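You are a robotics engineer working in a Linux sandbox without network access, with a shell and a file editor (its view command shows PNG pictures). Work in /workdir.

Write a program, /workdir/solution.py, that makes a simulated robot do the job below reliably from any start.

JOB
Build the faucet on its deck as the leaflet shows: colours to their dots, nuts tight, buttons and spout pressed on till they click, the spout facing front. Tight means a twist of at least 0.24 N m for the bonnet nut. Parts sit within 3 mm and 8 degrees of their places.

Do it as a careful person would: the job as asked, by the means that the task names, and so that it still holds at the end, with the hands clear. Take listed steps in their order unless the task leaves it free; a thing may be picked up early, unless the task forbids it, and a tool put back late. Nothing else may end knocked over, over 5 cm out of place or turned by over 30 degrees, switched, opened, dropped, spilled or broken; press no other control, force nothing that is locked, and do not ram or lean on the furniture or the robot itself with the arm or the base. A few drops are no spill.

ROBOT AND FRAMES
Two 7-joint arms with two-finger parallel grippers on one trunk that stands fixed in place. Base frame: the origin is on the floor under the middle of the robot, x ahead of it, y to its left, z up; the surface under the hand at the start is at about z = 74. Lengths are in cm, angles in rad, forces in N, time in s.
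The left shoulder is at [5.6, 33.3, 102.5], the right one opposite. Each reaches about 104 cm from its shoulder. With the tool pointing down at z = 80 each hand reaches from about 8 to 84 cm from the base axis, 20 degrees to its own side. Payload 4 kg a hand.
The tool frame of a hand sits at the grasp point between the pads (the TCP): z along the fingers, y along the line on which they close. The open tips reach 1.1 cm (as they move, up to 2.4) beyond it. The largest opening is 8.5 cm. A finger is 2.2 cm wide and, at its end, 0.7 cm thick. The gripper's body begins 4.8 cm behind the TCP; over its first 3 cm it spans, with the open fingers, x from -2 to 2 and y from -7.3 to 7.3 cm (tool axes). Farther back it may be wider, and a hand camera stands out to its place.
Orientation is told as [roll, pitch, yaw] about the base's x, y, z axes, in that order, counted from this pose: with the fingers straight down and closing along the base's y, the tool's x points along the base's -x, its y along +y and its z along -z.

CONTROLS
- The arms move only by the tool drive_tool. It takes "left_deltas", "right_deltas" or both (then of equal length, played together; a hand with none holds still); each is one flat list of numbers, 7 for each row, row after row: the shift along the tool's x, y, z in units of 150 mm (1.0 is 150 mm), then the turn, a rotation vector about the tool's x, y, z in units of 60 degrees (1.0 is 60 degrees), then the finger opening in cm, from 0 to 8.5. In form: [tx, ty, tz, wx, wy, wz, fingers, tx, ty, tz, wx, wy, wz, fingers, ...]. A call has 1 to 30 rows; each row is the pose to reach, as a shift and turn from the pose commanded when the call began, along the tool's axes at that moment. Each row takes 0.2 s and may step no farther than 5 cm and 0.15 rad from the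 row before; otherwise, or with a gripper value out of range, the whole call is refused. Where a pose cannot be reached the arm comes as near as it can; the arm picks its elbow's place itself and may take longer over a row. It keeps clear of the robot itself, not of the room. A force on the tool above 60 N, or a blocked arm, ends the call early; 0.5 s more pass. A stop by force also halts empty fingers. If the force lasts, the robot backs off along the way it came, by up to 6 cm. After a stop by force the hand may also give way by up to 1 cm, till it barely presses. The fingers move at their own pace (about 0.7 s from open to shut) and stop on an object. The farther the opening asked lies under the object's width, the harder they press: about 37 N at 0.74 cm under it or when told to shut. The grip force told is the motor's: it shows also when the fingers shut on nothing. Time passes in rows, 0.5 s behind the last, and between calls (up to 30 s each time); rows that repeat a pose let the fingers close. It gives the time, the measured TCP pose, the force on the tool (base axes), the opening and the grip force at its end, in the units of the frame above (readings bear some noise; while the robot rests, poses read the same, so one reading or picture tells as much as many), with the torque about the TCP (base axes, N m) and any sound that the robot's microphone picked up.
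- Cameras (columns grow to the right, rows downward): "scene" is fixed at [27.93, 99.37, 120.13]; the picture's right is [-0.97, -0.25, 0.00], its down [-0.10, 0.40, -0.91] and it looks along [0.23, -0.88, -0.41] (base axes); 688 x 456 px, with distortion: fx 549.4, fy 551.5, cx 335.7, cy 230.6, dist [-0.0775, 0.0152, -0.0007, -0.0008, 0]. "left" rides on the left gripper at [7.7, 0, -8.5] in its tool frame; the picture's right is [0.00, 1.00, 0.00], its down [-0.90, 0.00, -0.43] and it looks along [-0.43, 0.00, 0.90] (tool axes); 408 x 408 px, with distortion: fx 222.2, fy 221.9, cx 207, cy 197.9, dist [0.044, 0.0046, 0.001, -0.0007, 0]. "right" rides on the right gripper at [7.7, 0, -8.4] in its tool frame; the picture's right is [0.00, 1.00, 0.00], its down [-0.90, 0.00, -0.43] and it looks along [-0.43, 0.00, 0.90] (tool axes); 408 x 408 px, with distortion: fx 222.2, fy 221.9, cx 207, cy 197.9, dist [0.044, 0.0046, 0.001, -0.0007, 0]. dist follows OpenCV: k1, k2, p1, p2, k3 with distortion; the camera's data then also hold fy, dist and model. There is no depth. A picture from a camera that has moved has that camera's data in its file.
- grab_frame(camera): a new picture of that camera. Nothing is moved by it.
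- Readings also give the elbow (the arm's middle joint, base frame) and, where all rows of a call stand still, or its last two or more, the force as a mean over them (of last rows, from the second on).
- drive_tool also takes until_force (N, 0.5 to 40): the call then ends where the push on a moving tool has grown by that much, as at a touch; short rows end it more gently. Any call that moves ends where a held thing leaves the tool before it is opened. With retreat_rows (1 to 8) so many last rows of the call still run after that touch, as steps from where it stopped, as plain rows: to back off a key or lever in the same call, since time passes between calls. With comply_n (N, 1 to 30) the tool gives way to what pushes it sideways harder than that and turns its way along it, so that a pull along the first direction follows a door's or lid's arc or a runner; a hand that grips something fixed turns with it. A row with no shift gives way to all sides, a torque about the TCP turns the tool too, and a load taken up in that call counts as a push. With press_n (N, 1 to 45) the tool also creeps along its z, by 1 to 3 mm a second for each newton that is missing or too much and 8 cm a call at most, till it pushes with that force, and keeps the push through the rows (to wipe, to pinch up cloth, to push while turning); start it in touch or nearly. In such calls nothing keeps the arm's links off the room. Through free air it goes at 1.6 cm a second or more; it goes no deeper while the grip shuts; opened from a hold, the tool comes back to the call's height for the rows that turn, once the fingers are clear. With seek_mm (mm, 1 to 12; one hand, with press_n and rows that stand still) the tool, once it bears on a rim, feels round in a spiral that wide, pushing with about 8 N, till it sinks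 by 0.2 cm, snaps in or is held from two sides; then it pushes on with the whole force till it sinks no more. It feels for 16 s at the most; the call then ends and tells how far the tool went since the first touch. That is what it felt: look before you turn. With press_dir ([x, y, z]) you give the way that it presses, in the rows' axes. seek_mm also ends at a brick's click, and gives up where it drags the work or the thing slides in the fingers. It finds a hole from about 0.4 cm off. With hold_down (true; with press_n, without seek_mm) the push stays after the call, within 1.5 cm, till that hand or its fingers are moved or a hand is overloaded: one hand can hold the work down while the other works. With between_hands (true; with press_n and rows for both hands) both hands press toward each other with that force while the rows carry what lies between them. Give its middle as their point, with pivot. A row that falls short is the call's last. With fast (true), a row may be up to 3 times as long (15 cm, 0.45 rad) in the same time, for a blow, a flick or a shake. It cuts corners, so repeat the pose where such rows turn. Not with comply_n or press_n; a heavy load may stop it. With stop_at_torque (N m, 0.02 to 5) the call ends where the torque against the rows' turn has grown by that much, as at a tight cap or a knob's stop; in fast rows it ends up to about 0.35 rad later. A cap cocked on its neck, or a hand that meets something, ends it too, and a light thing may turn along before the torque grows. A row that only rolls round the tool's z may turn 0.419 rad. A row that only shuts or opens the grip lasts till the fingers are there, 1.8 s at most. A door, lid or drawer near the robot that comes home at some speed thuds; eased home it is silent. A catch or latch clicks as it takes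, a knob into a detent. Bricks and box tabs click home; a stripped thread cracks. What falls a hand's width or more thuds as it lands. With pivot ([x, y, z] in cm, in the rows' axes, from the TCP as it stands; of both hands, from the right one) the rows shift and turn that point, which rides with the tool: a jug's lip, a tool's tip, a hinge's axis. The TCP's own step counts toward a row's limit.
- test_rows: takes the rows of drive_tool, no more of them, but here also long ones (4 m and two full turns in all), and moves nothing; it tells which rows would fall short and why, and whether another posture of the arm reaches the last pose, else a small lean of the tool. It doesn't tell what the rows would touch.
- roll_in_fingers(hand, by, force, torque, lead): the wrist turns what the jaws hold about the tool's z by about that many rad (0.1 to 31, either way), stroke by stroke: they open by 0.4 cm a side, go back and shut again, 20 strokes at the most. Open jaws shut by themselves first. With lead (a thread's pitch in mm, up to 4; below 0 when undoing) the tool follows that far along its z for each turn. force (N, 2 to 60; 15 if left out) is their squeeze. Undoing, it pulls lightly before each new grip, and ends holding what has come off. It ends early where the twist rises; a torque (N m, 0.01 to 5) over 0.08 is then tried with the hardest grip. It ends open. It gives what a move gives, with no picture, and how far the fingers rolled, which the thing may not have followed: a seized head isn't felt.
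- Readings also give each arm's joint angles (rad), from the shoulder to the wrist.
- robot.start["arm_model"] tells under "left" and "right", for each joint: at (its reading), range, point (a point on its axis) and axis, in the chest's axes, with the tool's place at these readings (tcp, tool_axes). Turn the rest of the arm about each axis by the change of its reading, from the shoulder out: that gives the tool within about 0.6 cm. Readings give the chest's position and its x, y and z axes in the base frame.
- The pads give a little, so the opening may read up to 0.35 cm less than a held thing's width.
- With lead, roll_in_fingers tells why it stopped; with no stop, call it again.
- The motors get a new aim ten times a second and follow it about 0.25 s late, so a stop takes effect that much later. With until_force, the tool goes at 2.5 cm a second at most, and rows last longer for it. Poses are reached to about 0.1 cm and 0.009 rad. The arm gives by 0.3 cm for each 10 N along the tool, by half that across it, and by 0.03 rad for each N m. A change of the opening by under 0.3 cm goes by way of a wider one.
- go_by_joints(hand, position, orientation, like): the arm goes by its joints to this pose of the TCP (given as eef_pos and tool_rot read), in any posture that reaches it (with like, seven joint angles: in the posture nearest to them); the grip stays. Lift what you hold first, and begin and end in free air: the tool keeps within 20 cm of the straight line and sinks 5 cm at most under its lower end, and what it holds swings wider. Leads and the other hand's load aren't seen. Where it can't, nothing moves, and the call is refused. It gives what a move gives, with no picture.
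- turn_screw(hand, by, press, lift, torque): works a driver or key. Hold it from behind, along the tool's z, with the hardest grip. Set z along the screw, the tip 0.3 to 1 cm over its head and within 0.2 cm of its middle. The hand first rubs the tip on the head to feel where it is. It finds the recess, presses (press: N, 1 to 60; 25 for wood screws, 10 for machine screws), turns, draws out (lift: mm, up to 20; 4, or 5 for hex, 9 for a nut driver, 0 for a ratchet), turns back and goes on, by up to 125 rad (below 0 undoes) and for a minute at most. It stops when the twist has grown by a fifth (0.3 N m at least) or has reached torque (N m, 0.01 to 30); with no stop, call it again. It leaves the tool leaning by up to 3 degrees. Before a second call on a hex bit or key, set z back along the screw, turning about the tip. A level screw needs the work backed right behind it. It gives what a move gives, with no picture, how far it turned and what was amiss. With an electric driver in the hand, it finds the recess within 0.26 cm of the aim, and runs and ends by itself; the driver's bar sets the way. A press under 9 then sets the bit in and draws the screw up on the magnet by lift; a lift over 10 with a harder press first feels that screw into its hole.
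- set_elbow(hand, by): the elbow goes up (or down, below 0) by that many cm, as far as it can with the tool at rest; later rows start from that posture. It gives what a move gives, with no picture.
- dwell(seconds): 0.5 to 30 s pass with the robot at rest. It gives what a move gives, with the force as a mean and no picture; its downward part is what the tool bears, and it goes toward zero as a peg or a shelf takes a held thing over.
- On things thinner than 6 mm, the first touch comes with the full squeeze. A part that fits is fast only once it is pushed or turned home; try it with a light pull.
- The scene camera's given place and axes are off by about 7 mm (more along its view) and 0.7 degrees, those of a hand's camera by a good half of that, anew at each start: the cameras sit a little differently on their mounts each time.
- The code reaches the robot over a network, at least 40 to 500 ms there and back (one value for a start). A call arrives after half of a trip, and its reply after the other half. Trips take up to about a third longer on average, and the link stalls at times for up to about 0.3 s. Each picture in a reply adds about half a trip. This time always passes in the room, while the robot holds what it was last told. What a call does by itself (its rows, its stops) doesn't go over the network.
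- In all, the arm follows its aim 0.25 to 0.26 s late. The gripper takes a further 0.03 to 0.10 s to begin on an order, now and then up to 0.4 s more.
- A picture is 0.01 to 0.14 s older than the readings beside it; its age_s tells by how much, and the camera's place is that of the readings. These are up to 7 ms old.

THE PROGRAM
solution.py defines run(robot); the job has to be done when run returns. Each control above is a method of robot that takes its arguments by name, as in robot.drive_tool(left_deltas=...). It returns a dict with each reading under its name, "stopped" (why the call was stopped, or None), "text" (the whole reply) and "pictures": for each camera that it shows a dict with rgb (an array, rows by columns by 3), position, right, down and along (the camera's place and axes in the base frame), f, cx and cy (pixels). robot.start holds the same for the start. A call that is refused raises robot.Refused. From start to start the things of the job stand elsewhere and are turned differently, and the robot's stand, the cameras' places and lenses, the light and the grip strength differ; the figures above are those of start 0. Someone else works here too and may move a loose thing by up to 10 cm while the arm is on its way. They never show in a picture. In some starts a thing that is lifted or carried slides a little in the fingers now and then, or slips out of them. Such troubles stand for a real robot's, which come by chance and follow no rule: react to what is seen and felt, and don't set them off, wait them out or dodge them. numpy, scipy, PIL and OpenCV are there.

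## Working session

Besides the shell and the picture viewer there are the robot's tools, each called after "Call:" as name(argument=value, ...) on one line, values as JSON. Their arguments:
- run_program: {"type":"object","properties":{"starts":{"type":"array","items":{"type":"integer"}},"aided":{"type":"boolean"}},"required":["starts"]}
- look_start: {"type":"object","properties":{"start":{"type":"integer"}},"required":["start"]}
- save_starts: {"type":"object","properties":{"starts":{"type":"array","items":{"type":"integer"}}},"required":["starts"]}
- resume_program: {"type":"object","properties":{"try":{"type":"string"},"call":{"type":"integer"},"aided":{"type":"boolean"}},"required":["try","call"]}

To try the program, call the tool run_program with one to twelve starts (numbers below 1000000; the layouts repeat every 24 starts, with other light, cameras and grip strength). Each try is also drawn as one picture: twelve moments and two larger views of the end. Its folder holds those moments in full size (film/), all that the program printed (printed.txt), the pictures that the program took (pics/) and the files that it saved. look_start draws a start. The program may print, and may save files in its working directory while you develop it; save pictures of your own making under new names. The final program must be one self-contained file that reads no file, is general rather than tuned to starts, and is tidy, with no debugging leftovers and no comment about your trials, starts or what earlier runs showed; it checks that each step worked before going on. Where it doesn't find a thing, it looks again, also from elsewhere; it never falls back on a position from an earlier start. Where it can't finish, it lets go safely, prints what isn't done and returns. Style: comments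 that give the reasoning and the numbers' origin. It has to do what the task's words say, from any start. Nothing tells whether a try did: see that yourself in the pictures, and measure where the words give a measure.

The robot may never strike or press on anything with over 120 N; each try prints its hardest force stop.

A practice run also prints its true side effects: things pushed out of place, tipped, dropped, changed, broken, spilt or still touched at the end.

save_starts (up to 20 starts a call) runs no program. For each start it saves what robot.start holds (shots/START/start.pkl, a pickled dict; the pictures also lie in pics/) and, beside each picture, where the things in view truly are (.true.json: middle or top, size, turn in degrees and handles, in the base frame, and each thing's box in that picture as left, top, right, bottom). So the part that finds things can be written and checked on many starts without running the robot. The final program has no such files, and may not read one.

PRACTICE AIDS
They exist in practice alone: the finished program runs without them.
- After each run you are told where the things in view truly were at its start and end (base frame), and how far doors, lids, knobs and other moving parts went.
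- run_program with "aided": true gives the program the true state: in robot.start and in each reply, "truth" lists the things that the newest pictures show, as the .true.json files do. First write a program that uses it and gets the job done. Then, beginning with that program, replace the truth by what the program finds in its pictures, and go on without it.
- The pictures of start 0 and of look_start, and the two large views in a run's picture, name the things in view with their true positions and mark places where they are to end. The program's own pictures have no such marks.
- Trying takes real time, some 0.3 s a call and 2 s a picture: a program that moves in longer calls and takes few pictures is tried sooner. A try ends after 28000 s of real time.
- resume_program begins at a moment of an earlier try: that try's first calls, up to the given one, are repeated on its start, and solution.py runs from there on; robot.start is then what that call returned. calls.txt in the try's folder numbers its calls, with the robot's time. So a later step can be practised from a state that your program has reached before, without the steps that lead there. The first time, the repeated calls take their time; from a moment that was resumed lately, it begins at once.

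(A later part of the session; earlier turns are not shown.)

View /workdir/v/a.png

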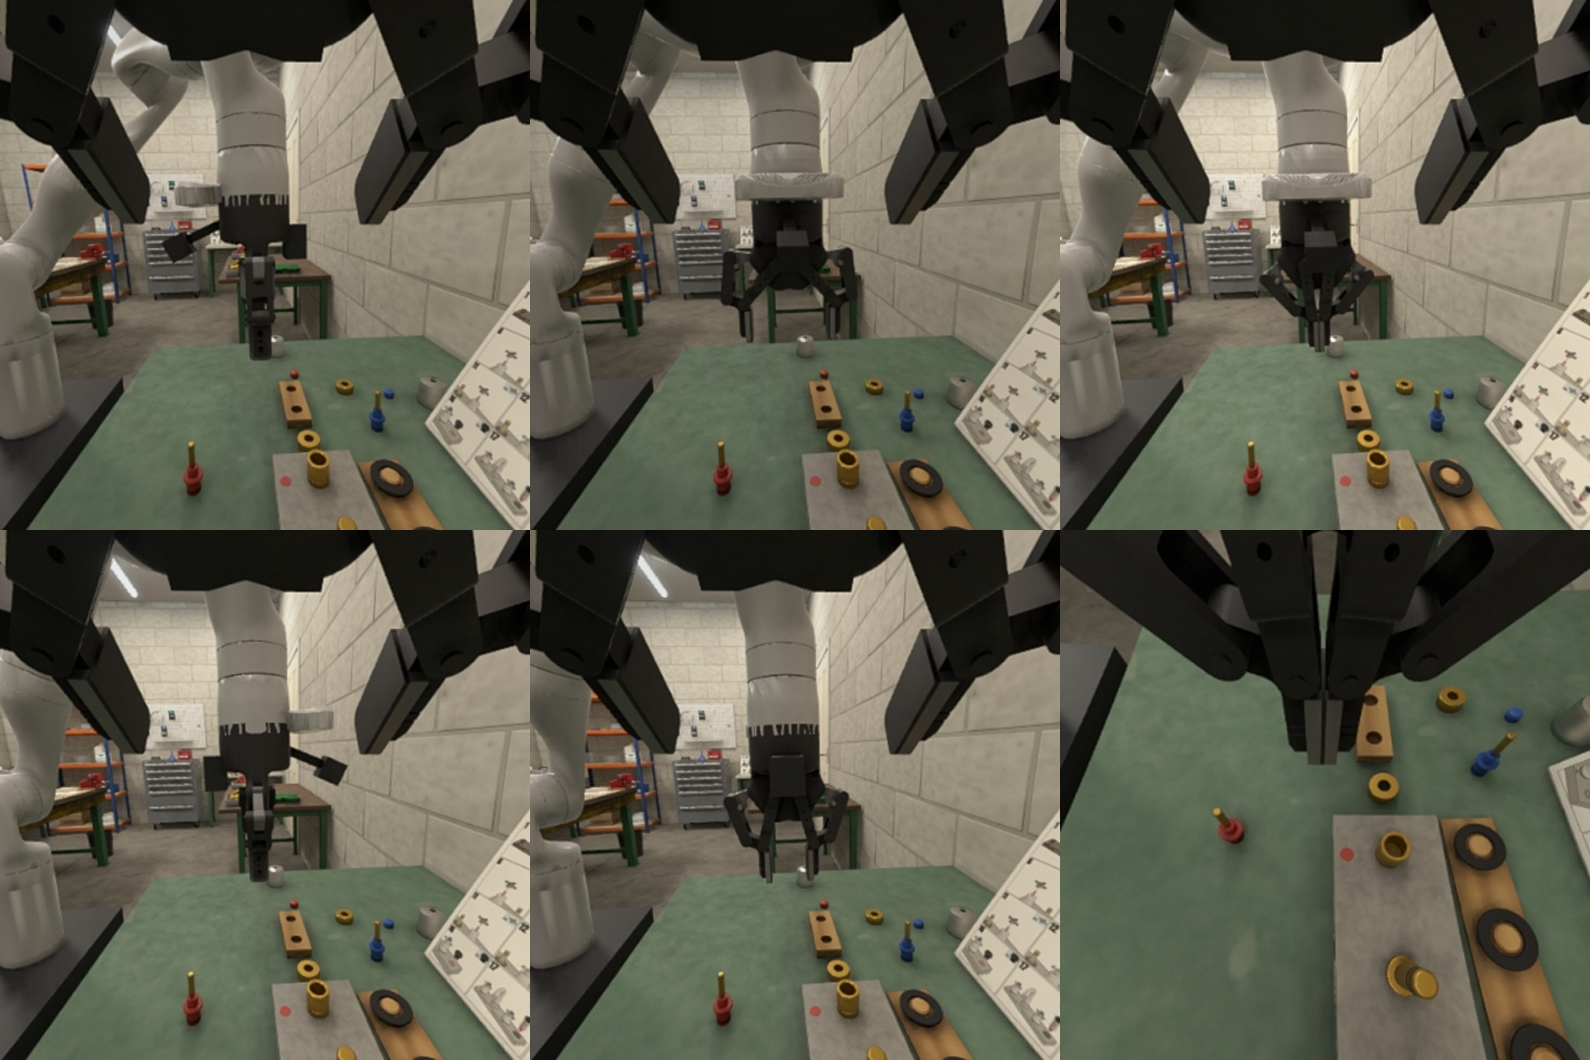

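View /workdir/v/b.png

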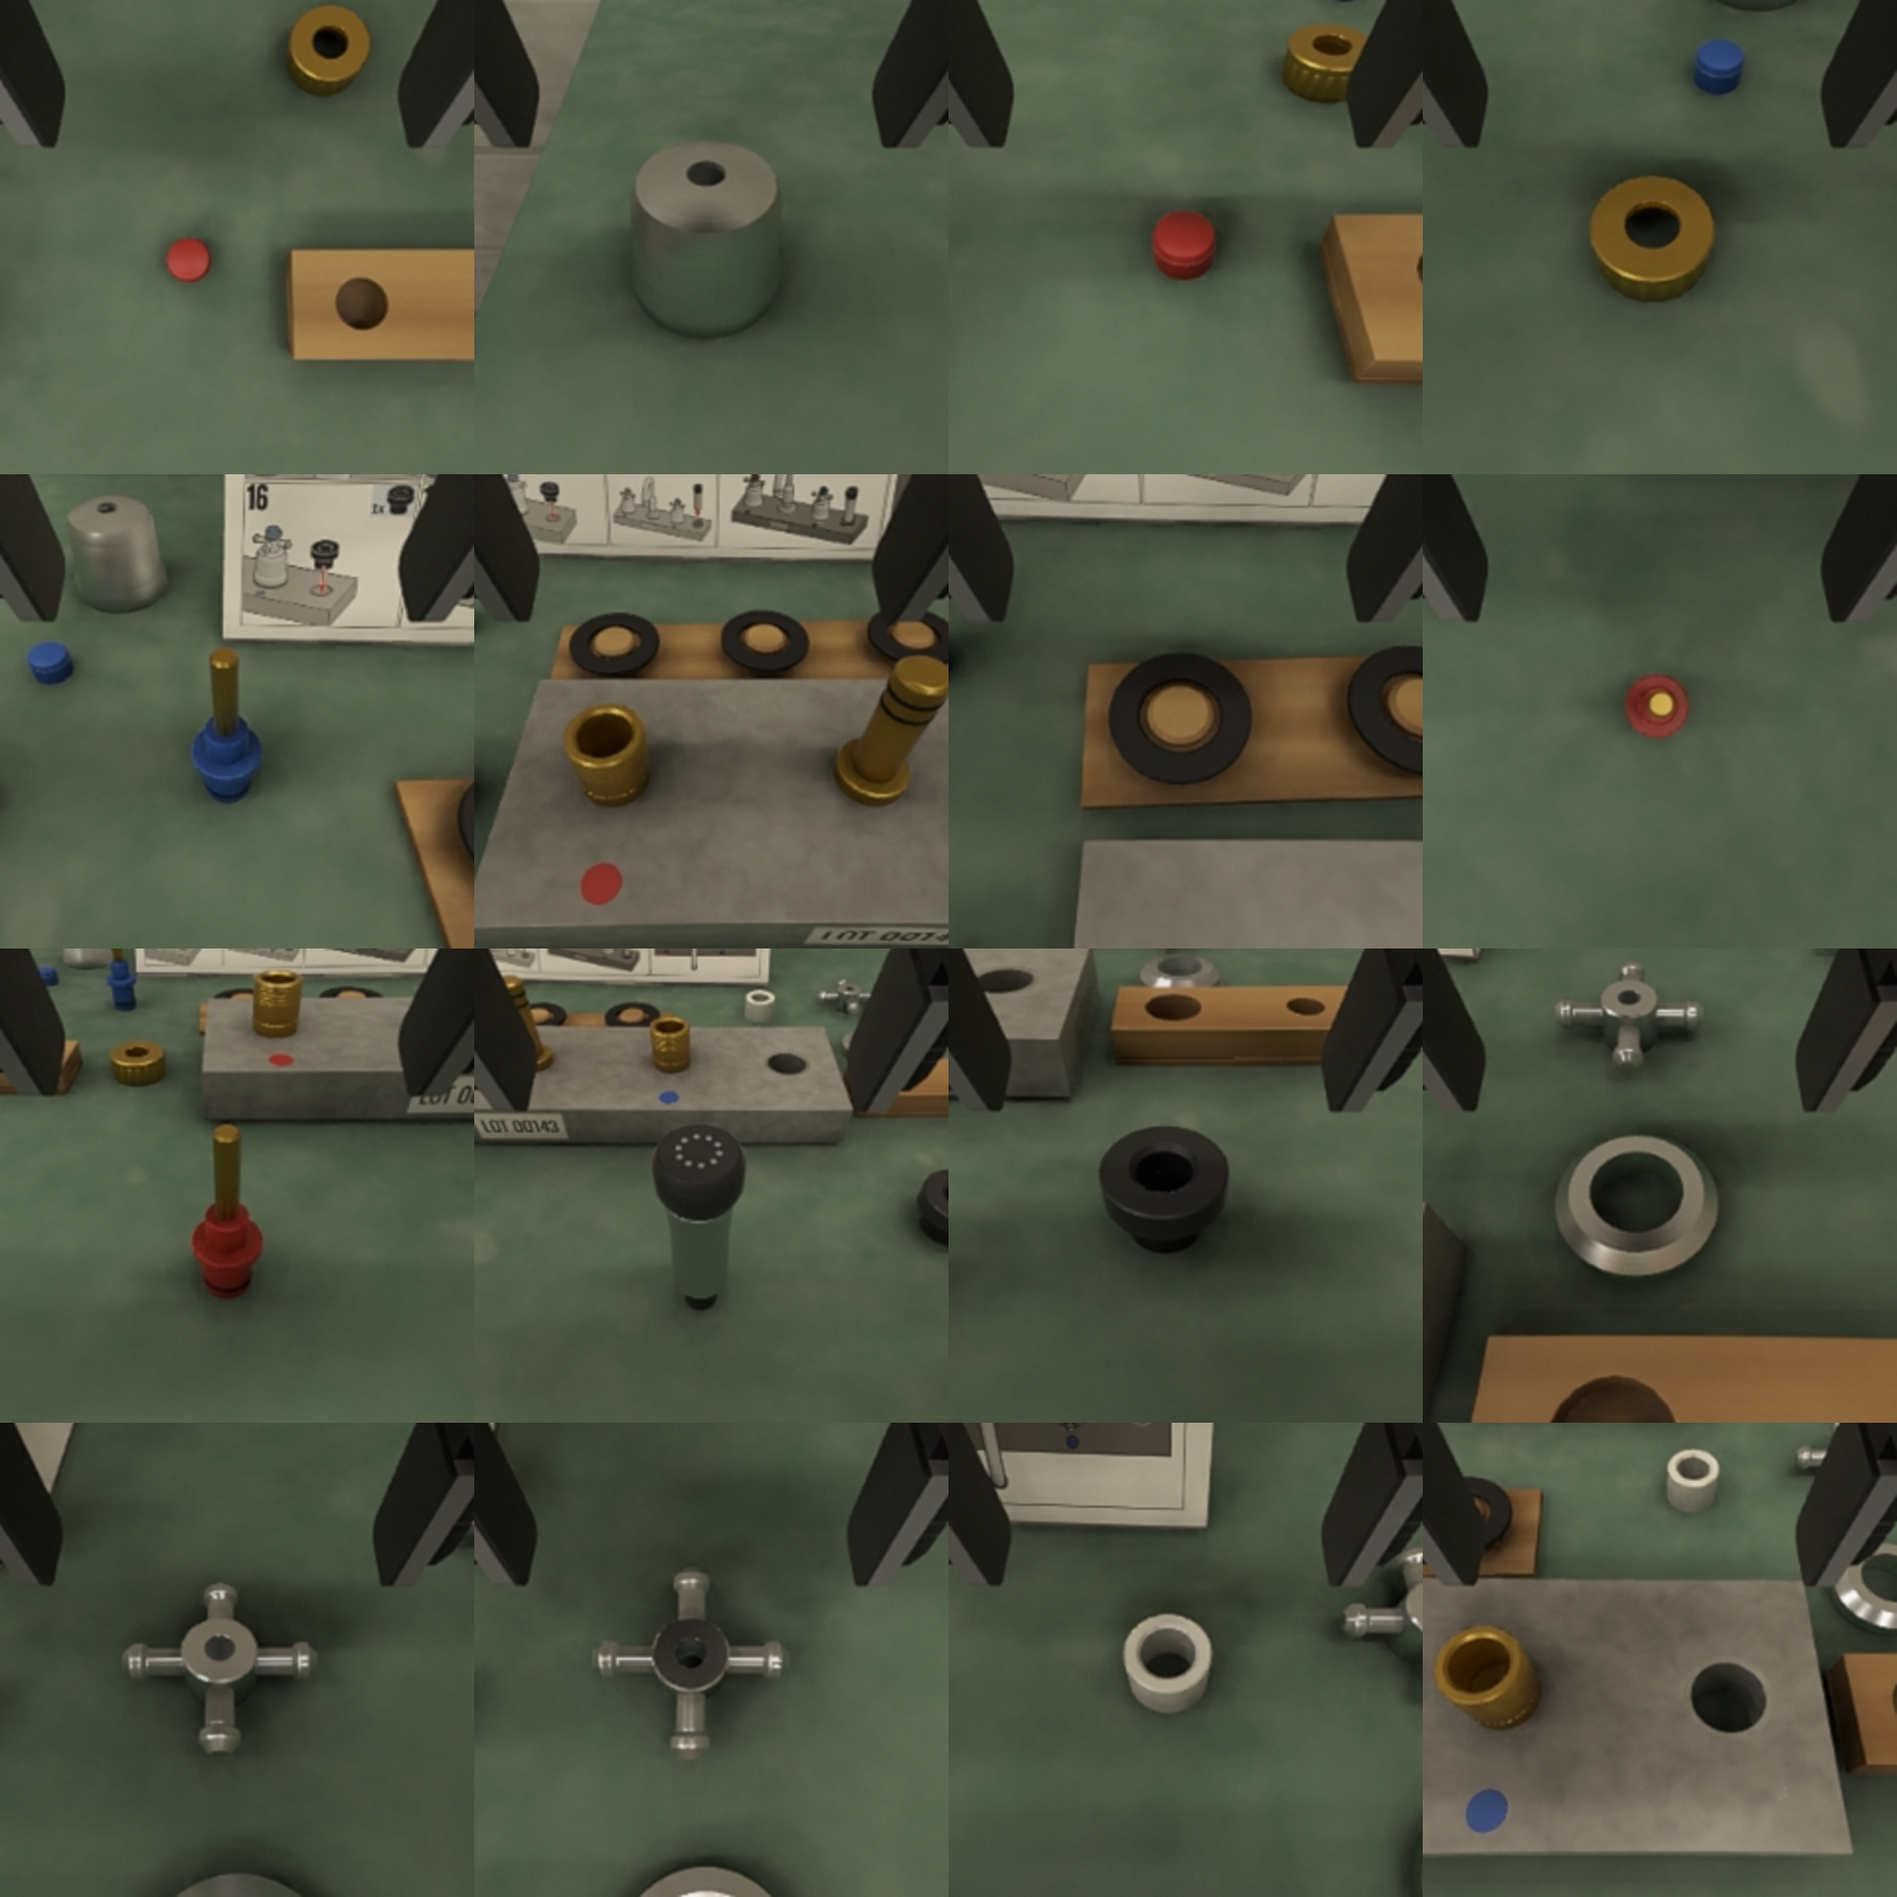

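View /workdir/v/c.png

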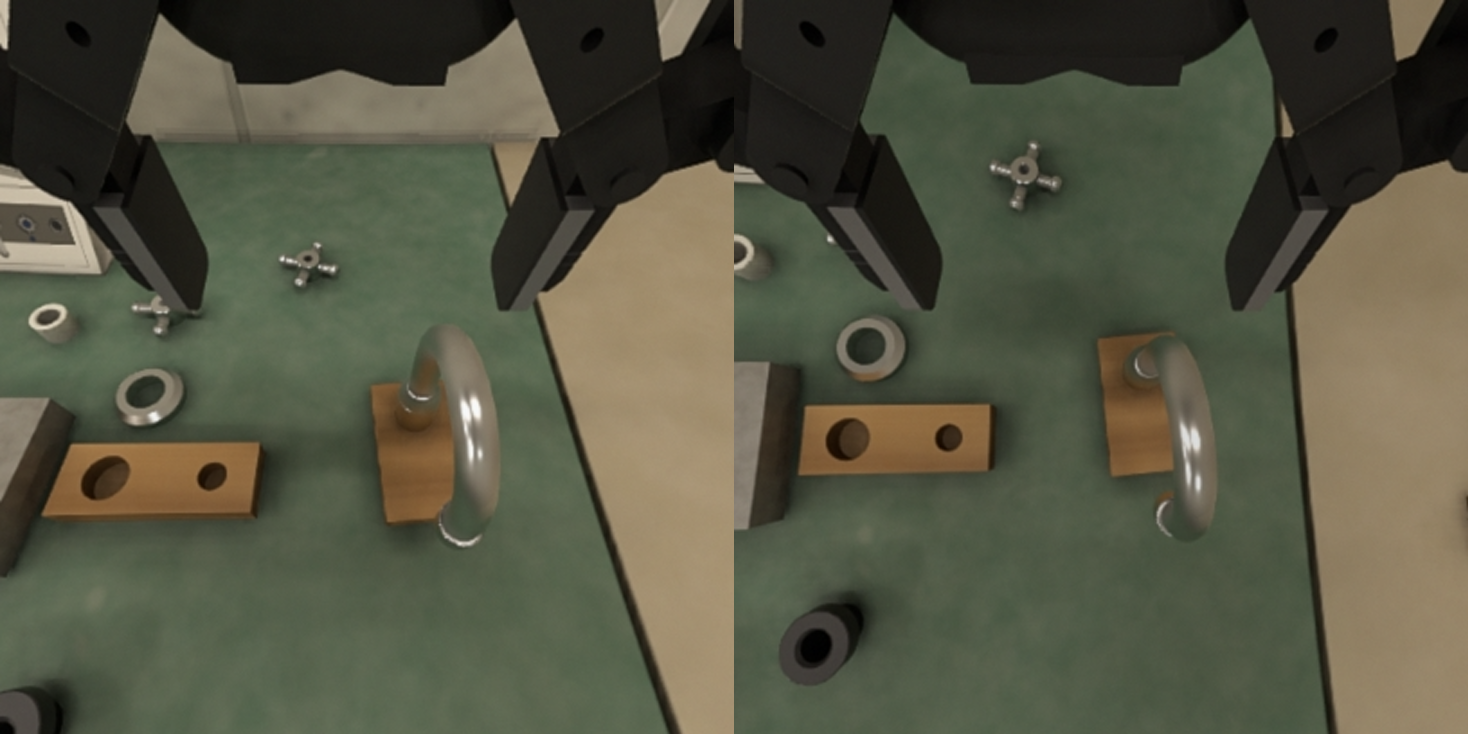

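```bash
cd /workdir; cat > base.py <<'E'
import numpy as np, cv2, pickle, os, time
from scipy.spatial.transform import Rotation as Rot
R0=np.diag([-1.,1.,-1.])
def rpy(r,p,y): return Rot.from_euler('xyz',[r,p,y]).as_matrix()@R0
def ty(tilt,yaw): return rpy(0,tilt,yaw)
class Rig:
    """tracks the commanded pose as (pos, tilt, yaw), yaw unwrapped"""
    def __init__(s,robot):
        s.r=robot; s.last=robot.start; s.grip={'left':8.5,'right':8.5}; s.quiet=False
        s.cmd={h:s.pose(h) for h in s.grip}; s.ang={h:np.zeros(2) for h in s.grip}
    def pose(s,h):
        return np.array(s.last[h+'_eef_pos'],float), rpy(*s.last[h+'_tool_rot'])
    def show(s,tag,h,t=None):
        r=s.last
        if not s.quiet: print(tag,h[0],'t',r['time_s'],r[h+'_eef_pos'],r[h+'_tool_rot'],'err',np.round(s.pose(h)[0]-s.cmd[h][0],2),'F',r[h+'_force'],'T',r[h+'_torque'],'w',r[h+'_width'],r[h+'_gripper_force'],r['stopped'],[ (k,v) for k,v in r.items() if k.startswith(('sound','heard')) or 'reach' in k])
    def go(s,goals,hold=2,step=4.5,**kw):
        n=1
        for h,(p,a,g) in goals.items():
            n=max(n,np.linalg.norm(np.array(p)-s.cmd[h][0])/step,np.abs(np.array(a)-s.ang[h]).sum()/0.14)
        n=int(np.ceil(n)); fr=[k/n for k in range(1,n+1)]+[1]*hold
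        st={h:(s.cmd[h][0].copy(),s.ang[h].copy()) for h in goals}
        for i in range(0,len(fr),30):
            args={}
            for h,(p,a,g) in goals.items():
                if g is not None: s.grip[h]=g
                p0,Q=s.cmd[h]; rows=[]
                for f in fr[i:i+30]:
                    P=st[h][0]+f*(np.array(p)-st[h][0]); A=st[h][1]+f*(np.array(a)-st[h][1]); R=ty(*A)
                    rows+=list(Q.T@(P-p0)/15)+list(Rot.from_matrix(Q.T@R).as_rotvec()/(np.pi/3))+[s.grip[h]]
                args[h+'_deltas']=[float(x) for x in rows]; s.cmd[h]=(P,R); s.ang[h]=A
            s.last=r=s.r.drive_tool(**args,**kw)
            if r['stopped'] or kw or any('reach' in k for k in r):
                for h in goals: s.show('drive',h); s.cmd[h]=s.pose(h)
                return r
        for h in goals: s.show('drive',h)
        return r
    def move(s,h,p=None,a=None,grip=None,**kw):
        return s.go({h:(s.cmd[h][0] if p is None else p,s.ang[h] if a is None else a,grip)},**kw)
    def snap(s,c,name=None):
        s.last=r=s.r.grab_frame(camera=c) if False else s.last
        r=s.r.grab_frame(camera=c)
        pic=r['pictures'][c]
        if name:
            pickle.dump(dict(pic=pic,truth=r.get('truth'),read={k:v for k,v in r.items() if k not in('pictures','truth')},last={k:v for k,v in s.last.items() if k not in('pictures','truth')}),open(name+'.pkl','wb'))
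        return pic
CAM_P=np.array([7.7,0,-8.5]); CAM_R=np.array([[0,1,0],[-.9026,0,-.4305],[-.4305,0,.9026]]).T
def cam_pose(look_at,dist,R):
    a=R@CAM_R[:,2]
    return np.array(look_at)-dist*a-R@CAM_P
def at_cam(c,a): return np.array(c)-ty(*a)@CAM_P
E
cat > solution.py <<'E'
import sys,os
sys.path.insert(0,'/workdir')
from base import *
def run(robot):
    t0=time.time(); print('wall',time.strftime('%X'))
    g=Rig(robot)
    deck=[t for t in robot.start['truth'] if 'deck' in t['name']][0]['centre']
    A=(0.445,np.pi)
    g.go({'left':([45,30,104],(0,np.pi),0),'right':([45,-30,104],(0,np.pi),0)})
    i=0
    for x,yl,yr in [(36,12,-22),(36,42,-55),(52,42,-55),(68,42,-55),(68,12,-22),(52,12,-22)]:
        g.go({'left':(at_cam([x,yl,110],A),A,0),'right':(at_cam([x,yr,110],A),A,0)})
        print(g.last['left_joint angles'],g.last['right_joint angles'])
        for h in('left','right'): g.snap(h,f'sv{i}_{h}')
        i+=1
    for h,o,sg in(('left','right',1),('right','left',-1)):
        g.move(o,[40,-sg*45,104],(0,np.pi))
        c=np.array([deck[0]-3.5,deck[1]+4.5,77.2])
        for i,(dy,d,tilt,yaw) in enumerate([(0,24,0.445,np.pi),(0,24,0.0,np.pi),(sg*7,23,0.0,np.pi/2),(sg*7,23,0.35,np.pi/2),(sg*7,23,0.35,1.5*np.pi),(sg*7,23,0.0,1.5*np.pi)]):
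            g.move(h,cam_pose(c+[0,dy,0],d,ty(tilt,yaw)),(tilt,yaw))
            g.snap(h,f'cal{i}_{h}')
        g.move(h,[45,sg*20,104],(0,np.pi))
    for k in range(3): g.move('right',hold=1)
    for d in [0.03,0.03,0.05,0.1,-0.1,-0.05,-0.05]:
        g.move('right',g.cmd['right'][0]+[d,d,0],hold=1)
    print('wall',time.strftime('%X'),time.time()-t0)
E
```

```text
(no output)
```

Call:
run_program(starts=[0,4,14,19], aided=true)

```text
start 0: the program crashed; ended at 3 s after 2 calls; force stops 0; side effects: none; picture: runs/006_start0/film.png
truly, at the start (base frame, cm): faucet display deck middle [54.9, -1.8, 78.7], turned -90.0 degrees; base gasket middle [65.1, 13.9, 75.6], turned -88.0 degrees; base gasket middle [65.4, 5.1, 75.6], turned -88.0 degrees; base gasket middle [65.7, -3.7, 75.6], turned -88.0 degrees; red cartridge middle [38.5, 15.4, 77.6], turned 116.0 degrees; valve cover middle [53.8, 53.8, 76.3], turned -70.0 degrees; cross handle middle [70.5, -25.0, 75.0], turned -90.0 degrees; blue cartridge middle [68.1, 24.3, 77.6], turned -55.0 degrees; valve cover middle [81.7, 30.5, 76.3], turned -52.0 degrees; cross handle middle [76.1, -37.2, 75.0], turned -16.0 degrees; spout flange middle [61.9, -25.5, 74.7], turned -95.0 degrees; swivel bush middle [68.9, -15.9, 75.0], turned 102.0 degrees; sprayer collar middle [42.1, -24.9, 75.5], turned -77.0 degrees; side sprayer middle [37.4, -10.2, 79.4], turned -65.0 degrees; bonnet nut middle [66.5, 35.6, 74.8], turned 73.0 degrees; red index button middle [56.9, 41.8, 74.7], turned 90.0 degrees
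truly, at the end (base frame, cm): faucet display deck middle [54.9, -1.8, 78.7], turned -90.0 degrees; base gasket middle [65.1, 13.9, 75.6], turned -88.0 degrees; base gasket middle [65.4, 5.1, 75.6], turned -88.0 degrees; base gasket middle [65.7, -3.7, 75.6], turned -88.0 degrees; red cartridge middle [38.5, 15.4, 77.6], turned 116.0 degrees; valve cover middle [53.8, 53.8, 76.3], turned -70.0 degrees; cross handle middle [70.5, -25.0, 75.0], turned -90.0 degrees; blue cartridge middle [68.1, 24.3, 77.6], turned -55.0 degrees; valve cover middle [81.7, 30.5, 76.3], turned -52.0 degrees; cross handle middle [76.1, -37.2, 75.0], turned -16.0 degrees; spout flange middle [61.9, -25.5, 74.7], turned -95.0 degrees; swivel bush middle [68.9, -15.9, 75.0], turned 102.0 degrees; sprayer collar middle [42.1, -24.9, 75.5], turned -77.0 degrees; side sprayer middle [37.4, -10.2, 79.4], turned -65.0 degrees; bonnet nut middle [66.5, 35.6, 74.8], turned 73.0 degrees; red index button middle [56.9, 41.8, 74.7], turned 90.0 degrees
wall 18:42:34
drive l t 2.9 [44.64, 30.8, 105.68] [0.005, -0.002, 1.505] err [-0.36  0.8   1.68] F [-0.1, 0.4, 0.6] T [0.01, 0.0, -0.04] w 0.0 29.2 None [('right hand out of reach, approached as far as the arm can', 'row 11 (row 11: joint 6, 7 at its end (1 is at the shoulder); short by 0.8 cm and 0.157 rad)')]
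drive r t 2.9 [43.9, -21.9, 104.69] [-0.005, -0.009, 1.352] err [-1.1   8.1   0.69] F [0.3, 0.3, -0.2] T [-0.02, -0.01, 0.02] w 0.03 26.0 None [('right hand out of reach, approached as far as the arm can', 'row 11 (row 11: joint 6, 7 at its end (1 is at the shoulder); short by 0.8 cm and 0.157 rad)')]
Traceback (most recent call last):
  File "solution.py", line 12, in run
    g.go({'left':(at_cam([x,yl,110],A),A,0),'right':(at_cam([x,yr,110],A),A,0)})
    ~~~~^^^^^^^^^^^^^^^^^^^^^^^^^^^^^^^^^^^^^^^^^^^^^^^^^^^^^^^^^^^^^^^^^^^^^^^^
  File "/workdir/base.py", line 31, in go
    s.last=r=s.r.drive_tool(**args,**kw)
             ~~~~~~~~~~~~~~^^^^^^^^^^^^^
Refused: row 1 steps farther than a row can; nothing moved

start 4: the program crashed; ended at 3 s after 2 calls; force stops 0; side effects: none; picture: runs/006_start4/film.png
truly, at the start (base frame, cm): faucet display deck middle [56.8, -11.8, 78.7], turned -89.0 degrees; base gasket middle [69.0, 0.5, 75.6], turned -91.0 degrees; base gasket middle [68.8, -8.3, 75.6], turned -91.0 degrees; base gasket middle [68.6, -17.1, 75.6], turned -91.0 degrees; red cartridge middle [47.2, 4.7, 77.6], turned -132.0 degrees; valve cover middle [64.9, 42.8, 76.3], turned -159.0 degrees; blue cartridge middle [44.5, 28.0, 77.6], turned 31.0 degrees; valve cover middle [73.0, 18.6, 76.3], turned -97.0 degrees; spout flange middle [38.5, -26.9, 74.7], turned -22.0 degrees; swivel bush middle [45.0, -41.1, 75.0], turned 19.0 degrees; sprayer collar middle [67.9, -30.6, 75.5], turned -133.0 degrees; side sprayer middle [47.4, -60.2, 79.4], turned 42.0 degrees; bonnet nut middle [62.1, 26.0, 74.8], turned 69.0 degrees; red index button middle [69.9, 26.7, 74.7], turned 73.0 degrees; bonnet nut middle [63.6, 10.8, 74.8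], turned -156.0 degrees; blue index button middle [51.7, 31.6, 74.7], turned 103.0 degrees
truly, at the end (base frame, cm): faucet display deck middle [56.8, -11.8, 78.7], turned -89.0 degrees; base gasket middle [69.0, 0.5, 75.6], turned -91.0 degrees; base gasket middle [68.8, -8.3, 75.6], turned -91.0 degrees; base gasket middle [68.6, -17.1, 75.6], turned -91.0 degrees; red cartridge middle [47.2, 4.7, 77.6], turned -132.0 degrees; valve cover middle [64.9, 42.8, 76.3], turned -159.0 degrees; blue cartridge middle [44.5, 28.0, 77.6], turned 31.0 degrees; valve cover middle [73.0, 18.6, 76.3], turned -97.0 degrees; cross handle middle [74.5, -40.7, 75.0], turned -6.0 degrees; spout flange middle [38.5, -26.9, 74.7], turned -22.0 degrees; swivel bush middle [45.0, -41.1, 75.0], turned 19.0 degrees; sprayer collar middle [67.9, -30.6, 75.5], turned -133.0 degrees; side sprayer middle [47.4, -60.2, 79.4], turned 42.0 degrees; bonnet nut middle [62.1, 26.0, 74.8], turned 69.0 degrees; red index button middle [69.9, 26.7, 74.7], turned 73.0 degrees; bonnet nut middle [63.6, 10.8, 74.8], turned -156.0 degrees
wall 18:42:33
drive l t 2.8 [43.51, 23.3, 105.57] [0.003, 0.003, 1.37] err [-1.49 -6.7   1.57] F [0.4, 0.6, -0.5] T [-0.03, 0.02, -0.03] w 0.02 27.9 None [('right hand out of reach, approached as far as the arm can', 'row 10 (row 10: joint 6, 7 at its end (1 is at the shoulder); short by 0.4 cm and 0.07 rad)')]
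drive r t 2.8 [43.46, -22.68, 107.45] [-0.005, -0.003, 1.29] err [-1.54  7.32  3.45] F [0.2, -0.7, 0.2] T [-0.06, 0.02, 0.0] w 0.0 26.5 None [('right hand out of reach, approached as far as the arm can', 'row 10 (row 10: joint 6, 7 at its end (1 is at the shoulder); short by 0.4 cm and 0.07 rad)')]
Traceback (most recent call last):
  File "solution.py", line 12, in run
    g.go({'left':(at_cam([x,yl,110],A),A,0),'right':(at_cam([x,yr,110],A),A,0)})
    ~~~~^^^^^^^^^^^^^^^^^^^^^^^^^^^^^^^^^^^^^^^^^^^^^^^^^^^^^^^^^^^^^^^^^^^^^^^^
  File "/workdir/base.py", line 31, in go
    s.last=r=s.r.drive_tool(**args,**kw)
             ~~~~~~~~~~~~~~^^^^^^^^^^^^^
Refused: row 1 steps farther than a row can; nothing moved

start 14: the program crashed; ended at 2 s after 2 calls; force stops 0; side effects: none; picture: runs/006_start14/film.png
truly, at the start (base frame, cm): faucet display deck middle [58.3, -18.0, 78.7], turned -91.0 degrees; base gasket middle [69.8, -13.2, 75.6], turned -90.0 degrees; base gasket middle [69.8, -22.0, 75.6], turned -90.0 degrees; base gasket middle [69.9, -30.8, 75.6], turned -90.0 degrees; red cartridge middle [72.0, 7.7, 77.6], turned -61.0 degrees; valve cover middle [35.7, -7.6, 76.3], turned -90.0 degrees; cross handle middle [34.5, -46.2, 75.0], turned -38.0 degrees; blue cartridge middle [43.1, -10.3, 77.6], turned 19.0 degrees; valve cover middle [81.8, 15.8, 76.3], turned -94.0 degrees; cross handle middle [70.2, -46.3, 75.0], turned 12.0 degrees; spout flange middle [81.1, -46.0, 74.7], turned -121.0 degrees; swivel bush middle [73.8, -37.9, 75.0], turned 155.0 degrees; sprayer collar middle [46.4, -24.4, 75.5], turned -8.0 degrees; side sprayer middle [69.9, -71.5, 79.4], turned 92.0 degrees; bonnet nut middle [65.8, 11.5, 74.8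], turned 111.0 degrees; red index button middle [69.1, 23.0, 74.7], turned 81.0 degrees
truly, at the end (base frame, cm): faucet display deck middle [58.3, -18.0, 78.7], turned -91.0 degrees; base gasket middle [69.8, -13.2, 75.6], turned -90.0 degrees; base gasket middle [69.8, -22.0, 75.6], turned -90.0 degrees; base gasket middle [69.9, -30.8, 75.6], turned -90.0 degrees; red cartridge middle [72.0, 7.7, 77.6], turned -61.0 degrees; valve cover middle [35.7, -7.6, 76.3], turned -90.0 degrees; cross handle middle [34.5, -46.2, 75.0], turned -38.0 degrees; blue cartridge middle [43.1, -10.3, 77.6], turned 19.0 degrees; valve cover middle [81.8, 15.8, 76.3], turned -94.0 degrees; cross handle middle [70.2, -46.3, 75.0], turned 12.0 degrees; spout flange middle [81.1, -46.0, 74.7], turned -121.0 degrees; swivel bush middle [73.8, -37.9, 75.0], turned 155.0 degrees; sprayer collar middle [46.4, -24.4, 75.5], turned -8.0 degrees; side sprayer middle [69.9, -71.5, 79.4], turned 92.0 degrees; bonnet nut middle [65.8, 11.5, 74.8], turned 111.0 degrees; red index button middle [69.1, 23.0, 74.7], turned 81.0 degrees
wall 18:42:33
drive l t 2.4 [44.76, 18.56, 107.28] [0.004, 0.003, 1.232] err [ -0.24 -11.44   3.28] F [-0.1, 0.8, -0.2] T [-0.02, 0.01, -0.03] w 0.0 13.8 None [('right hand out of reach, approached as far as the arm can', 'row 9 (row 9: joint 6, 7 at its end (1 is at the shoulder); short by 0.2 cm and 0.122 rad)')]
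drive r t 2.4 [45.8, -28.89, 106.98] [-0.005, -0.002, 1.107] err [0.8  1.11 2.98] F [0.7, 0.2, 0.4] T [-0.02, -0.02, 0.0] w 0.0 20.0 None [('right hand out of reach, approached as far as the arm can', 'row 9 (row 9: joint 6, 7 at its end (1 is at the shoulder); short by 0.2 cm and 0.122 rad)')]
Traceback (most recent call last):
  File "solution.py", line 12, in run
    g.go({'left':(at_cam([x,yl,110],A),A,0),'right':(at_cam([x,yr,110],A),A,0)})
    ~~~~^^^^^^^^^^^^^^^^^^^^^^^^^^^^^^^^^^^^^^^^^^^^^^^^^^^^^^^^^^^^^^^^^^^^^^^^
  File "/workdir/base.py", line 31, in go
    s.last=r=s.r.drive_tool(**args,**kw)
             ~~~~~~~~~~~~~~^^^^^^^^^^^^^
Refused: row 1 steps farther than a row can; nothing moved

start 19: the program crashed; ended at 4 s after 2 calls; force stops 0; side effects: none; picture: runs/006_start19/film.png
truly, at the start (base frame, cm): faucet display deck middle [59.0, 4.0, 78.7], turned -93.0 degrees; base gasket middle [73.3, 18.1, 75.6], turned -97.0 degrees; base gasket middle [72.2, 9.4, 75.6], turned -97.0 degrees; base gasket middle [71.1, 0.6, 75.6], turned -97.0 degrees; red cartridge middle [69.5, 60.5, 77.6], turned 148.0 degrees; valve cover middle [88.7, 37.7, 76.3], turned 71.0 degrees; cross handle middle [68.1, -22.0, 75.0], turned -153.0 degrees; blue cartridge middle [75.1, 39.3, 77.6], turned -26.0 degrees; valve cover middle [67.6, 52.7, 76.3], turned 88.0 degrees; cross handle middle [42.3, -13.2, 75.0], turned 152.0 degrees; spout flange middle [73.8, -13.1, 74.7], turned 9.0 degrees; swivel bush middle [78.6, -26.7, 75.0], turned 28.0 degrees; sprayer collar middle [88.2, -22.2, 75.5], turned -180.0 degrees; side sprayer middle [82.3, -32.3, 79.4], turned -174.0 degrees; bonnet nut middle [75.7, 31.1, 74.8], turned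 135.0 degrees; red index button middle [67.2, 37.0, 74.7], turned 80.0 degrees
truly, at the end (base frame, cm): faucet display deck middle [59.0, 4.0, 78.7], turned -93.0 degrees; base gasket middle [73.3, 18.1, 75.6], turned -97.0 degrees; base gasket middle [72.2, 9.4, 75.6], turned -97.0 degrees; base gasket middle [71.1, 0.6, 75.6], turned -97.0 degrees; red cartridge middle [69.5, 60.5, 77.6], turned 148.0 degrees; valve cover middle [88.7, 37.7, 76.3], turned 71.0 degrees; cross handle middle [68.1, -22.0, 75.0], turned -153.0 degrees; blue cartridge middle [75.1, 39.3, 77.6], turned -26.0 degrees; valve cover middle [67.6, 52.7, 76.3], turned 88.0 degrees; cross handle middle [42.3, -13.2, 75.0], turned 152.0 degrees; spout flange middle [73.8, -13.1, 74.7], turned 9.0 degrees; swivel bush middle [78.6, -26.7, 75.0], turned 28.0 degrees; sprayer collar middle [88.2, -22.2, 75.5], turned -180.0 degrees; side sprayer middle [82.3, -32.3, 79.4], turned -174.0 degrees; bonnet nut middle [75.7, 31.1, 74.8], turned 135.0 degrees; red index button middle [67.2, 37.0, 74.7], turned 80.0 degrees
wall 18:42:33
drive l t 3.1 [46.89, 39.36, 105.14] [-0.003, -0.005, 1.155] err [1.89 9.36 1.14] F [0.7, 0.4, 0.1] T [0.02, -0.01, 0.02] w 0.01 18.4 None [('left hand out of reach, approached as far as the arm can', 'row 9 (row 9: joint 6, 7 at its end (1 is at the shoulder); short by 0.4 cm and 0.07 rad)')]
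drive r t 3.1 [45.54, -14.18, 101.18] [0.005, -0.003, 1.225] err [ 0.54 15.82 -2.82] F [-0.1, 0.0, 0.0] T [-0.01, -0.01, 0.04] w 0.02 24.4 None [('left hand out of reach, approached as far as the arm can', 'row 9 (row 9: joint 6, 7 at its end (1 is at the shoulder); short by 0.4 cm and 0.07 rad)')]
Traceback (most recent call last):
  File "solution.py", line 12, in run
    g.go({'left':(at_cam([x,yl,110],A),A,0),'right':(at_cam([x,yr,110],A),A,0)})
    ~~~~^^^^^^^^^^^^^^^^^^^^^^^^^^^^^^^^^^^^^^^^^^^^^^^^^^^^^^^^^^^^^^^^^^^^^^^^
  File "/workdir/base.py", line 31, in go
    s.last=r=s.r.drive_tool(**args,**kw)
             ~~~~~~~~~~~~~~^^^^^^^^^^^^^
Refused: row 1 steps farther than a row can; nothing moved
```

```bash
cd /workdir; ls runs; grep wall runs/*/printed.txt; cut -c1-150 runs/006*/printed.txt
```

```text
003_start2
004_start0
005_start0
006_start0
006_start14
006_start19
006_start4
runs/006_start0/printed.txt:wall 18:42:34
runs/006_start14/printed.txt:wall 18:42:33
runs/006_start19/printed.txt:wall 18:42:33
runs/006_start4/printed.txt:wall 18:42:33
wall 18:42:34
drive l t 2.9 [44.64, 30.8, 105.68] [0.005, -0.002, 1.505] err [-0.36  0.8   1.68] F [-0.1, 0.4, 0.6] T [0.01, 0.0, -0.04] w 0.0 29.2 None [('right ha
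drive r t 2.9 [43.9, -21.9, 104.69] [-0.005, -0.009, 1.352] err [-1.1   8.1   0.69] F [0.3, 0.3, -0.2] T [-0.02, -0.01, 0.02] w 0.03 26.0 None [('righ
Traceback (most recent call last):
  File "solution.py", line 12, in run
    g.go({'left':(at_cam([x,yl,110],A),A,0),'right':(at_cam([x,yr,110],A),A,0)})
    ~~~~^^^^^^^^^^^^^^^^^^^^^^^^^^^^^^^^^^^^^^^^^^^^^^^^^^^^^^^^^^^^^^^^^^^^^^^^
  File "/workdir/base.py", line 31, in go
    s.last=r=s.r.drive_tool(**args,**kw)
             ~~~~~~~~~~~~~~^^^^^^^^^^^^^
Refused: row 1 steps farther than a row can; nothing moved
wall 18:42:33
drive l t 2.4 [44.76, 18.56, 107.28] [0.004, 0.003, 1.232] err [ -0.24 -11.44   3.28] F [-0.1, 0.8, -0.2] T [-0.02, 0.01, -0.03] w 0.0 13.8 None [('ri
drive r t 2.4 [45.8, -28.89, 106.98] [-0.005, -0.002, 1.107] err [0.8  1.11 2.98] F [0.7, 0.2, 0.4] T [-0.02, -0.02, 0.0] w 0.0 20.0 None [('right han
Traceback (most recent call last):
  File "solution.py", line 12, in run
    g.go({'left':(at_cam([x,yl,110],A),A,0),'right':(at_cam([x,yr,110],A),A,0)})
    ~~~~^^^^^^^^^^^^^^^^^^^^^^^^^^^^^^^^^^^^^^^^^^^^^^^^^^^^^^^^^^^^^^^^^^^^^^^^
  File "/workdir/base.py", line 31, in go
    s.last=r=s.r.drive_tool(**args,**kw)
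             ~~~~~~~~~~~~~~^^^^^^^^^^^^^
Refused: row 1 steps farther than a row can; nothing moved
wall 18:42:33
drive l t 3.1 [46.89, 39.36, 105.14] [-0.003, -0.005, 1.155] err [1.89 9.36 1.14] F [0.7, 0.4, 0.1] T [0.02, -0.01, 0.02] w 0.01 18.4 None [('left han
drive r t 3.1 [45.54, -14.18, 101.18] [0.005, -0.003, 1.225] err [ 0.54 15.82 -2.82] F [-0.1, 0.0, 0.0] T [-0.01, -0.01, 0.04] w 0.02 24.4 None [('lef
Traceback (most recent call last):
  File "solution.py", line 12, in run
    g.go({'left':(at_cam([x,yl,110],A),A,0),'right':(at_cam([x,yr,110],A),A,0)})
    ~~~~^^^^^^^^^^^^^^^^^^^^^^^^^^^^^^^^^^^^^^^^^^^^^^^^^^^^^^^^^^^^^^^^^^^^^^^^
  File "/workdir/base.py", line 31, in go
    s.last=r=s.r.drive_tool(**args,**kw)
             ~~~~~~~~~~~~~~^^^^^^^^^^^^^
Refused: row 1 steps farther than a row can; nothing moved
wall 18:42:33
drive l t 2.8 [43.51, 23.3, 105.57] [0.003, 0.003, 1.37] err [-1.49 -6.7   1.57] F [0.4, 0.6, -0.5] T [-0.03, 0.02, -0.03] w 0.02 27.9 None [('right h
drive r t 2.8 [43.46, -22.68, 107.45] [-0.005, -0.003, 1.29] err [-1.54  7.32  3.45] F [0.2, -0.7, 0.2] T [-0.06, 0.02, 0.0] w 0.0 26.5 None [('right 
Traceback (most recent call last):
  File "solution.py", line 12, in run
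    g.go({'left':(at_cam([x,yl,110],A),A,0),'right':(at_cam([x,yr,110],A),A,0)})
    ~~~~^^^^^^^^^^^^^^^^^^^^^^^^^^^^^^^^^^^^^^^^^^^^^^^^^^^^^^^^^^^^^^^^^^^^^^^^
  File "/workdir/base.py", line 31, in go
    s.last=r=s.r.drive_tool(**args,**kw)
             ~~~~~~~~~~~~~~^^^^^^^^^^^^^
Refused: row 1 steps farther than a row can; nothing moved
```

```bash
cd /workdir; python3 - <<'E'
s=open('base.py').read()
s=s.replace("R0=np.diag","import builtins\ndef print(*a):\n    with open('log.txt','a') as f: builtins.print(*a,file=f)\nR0=np.diag",1)
open('base.py','w').write(s)
s=open('solution.py').read()
s=s.replace("np.pi","PI").replace("def run","PI=-np.pi\ndef run")
open('solution.py','w').write(s)
E
```

```text
(no output)
```

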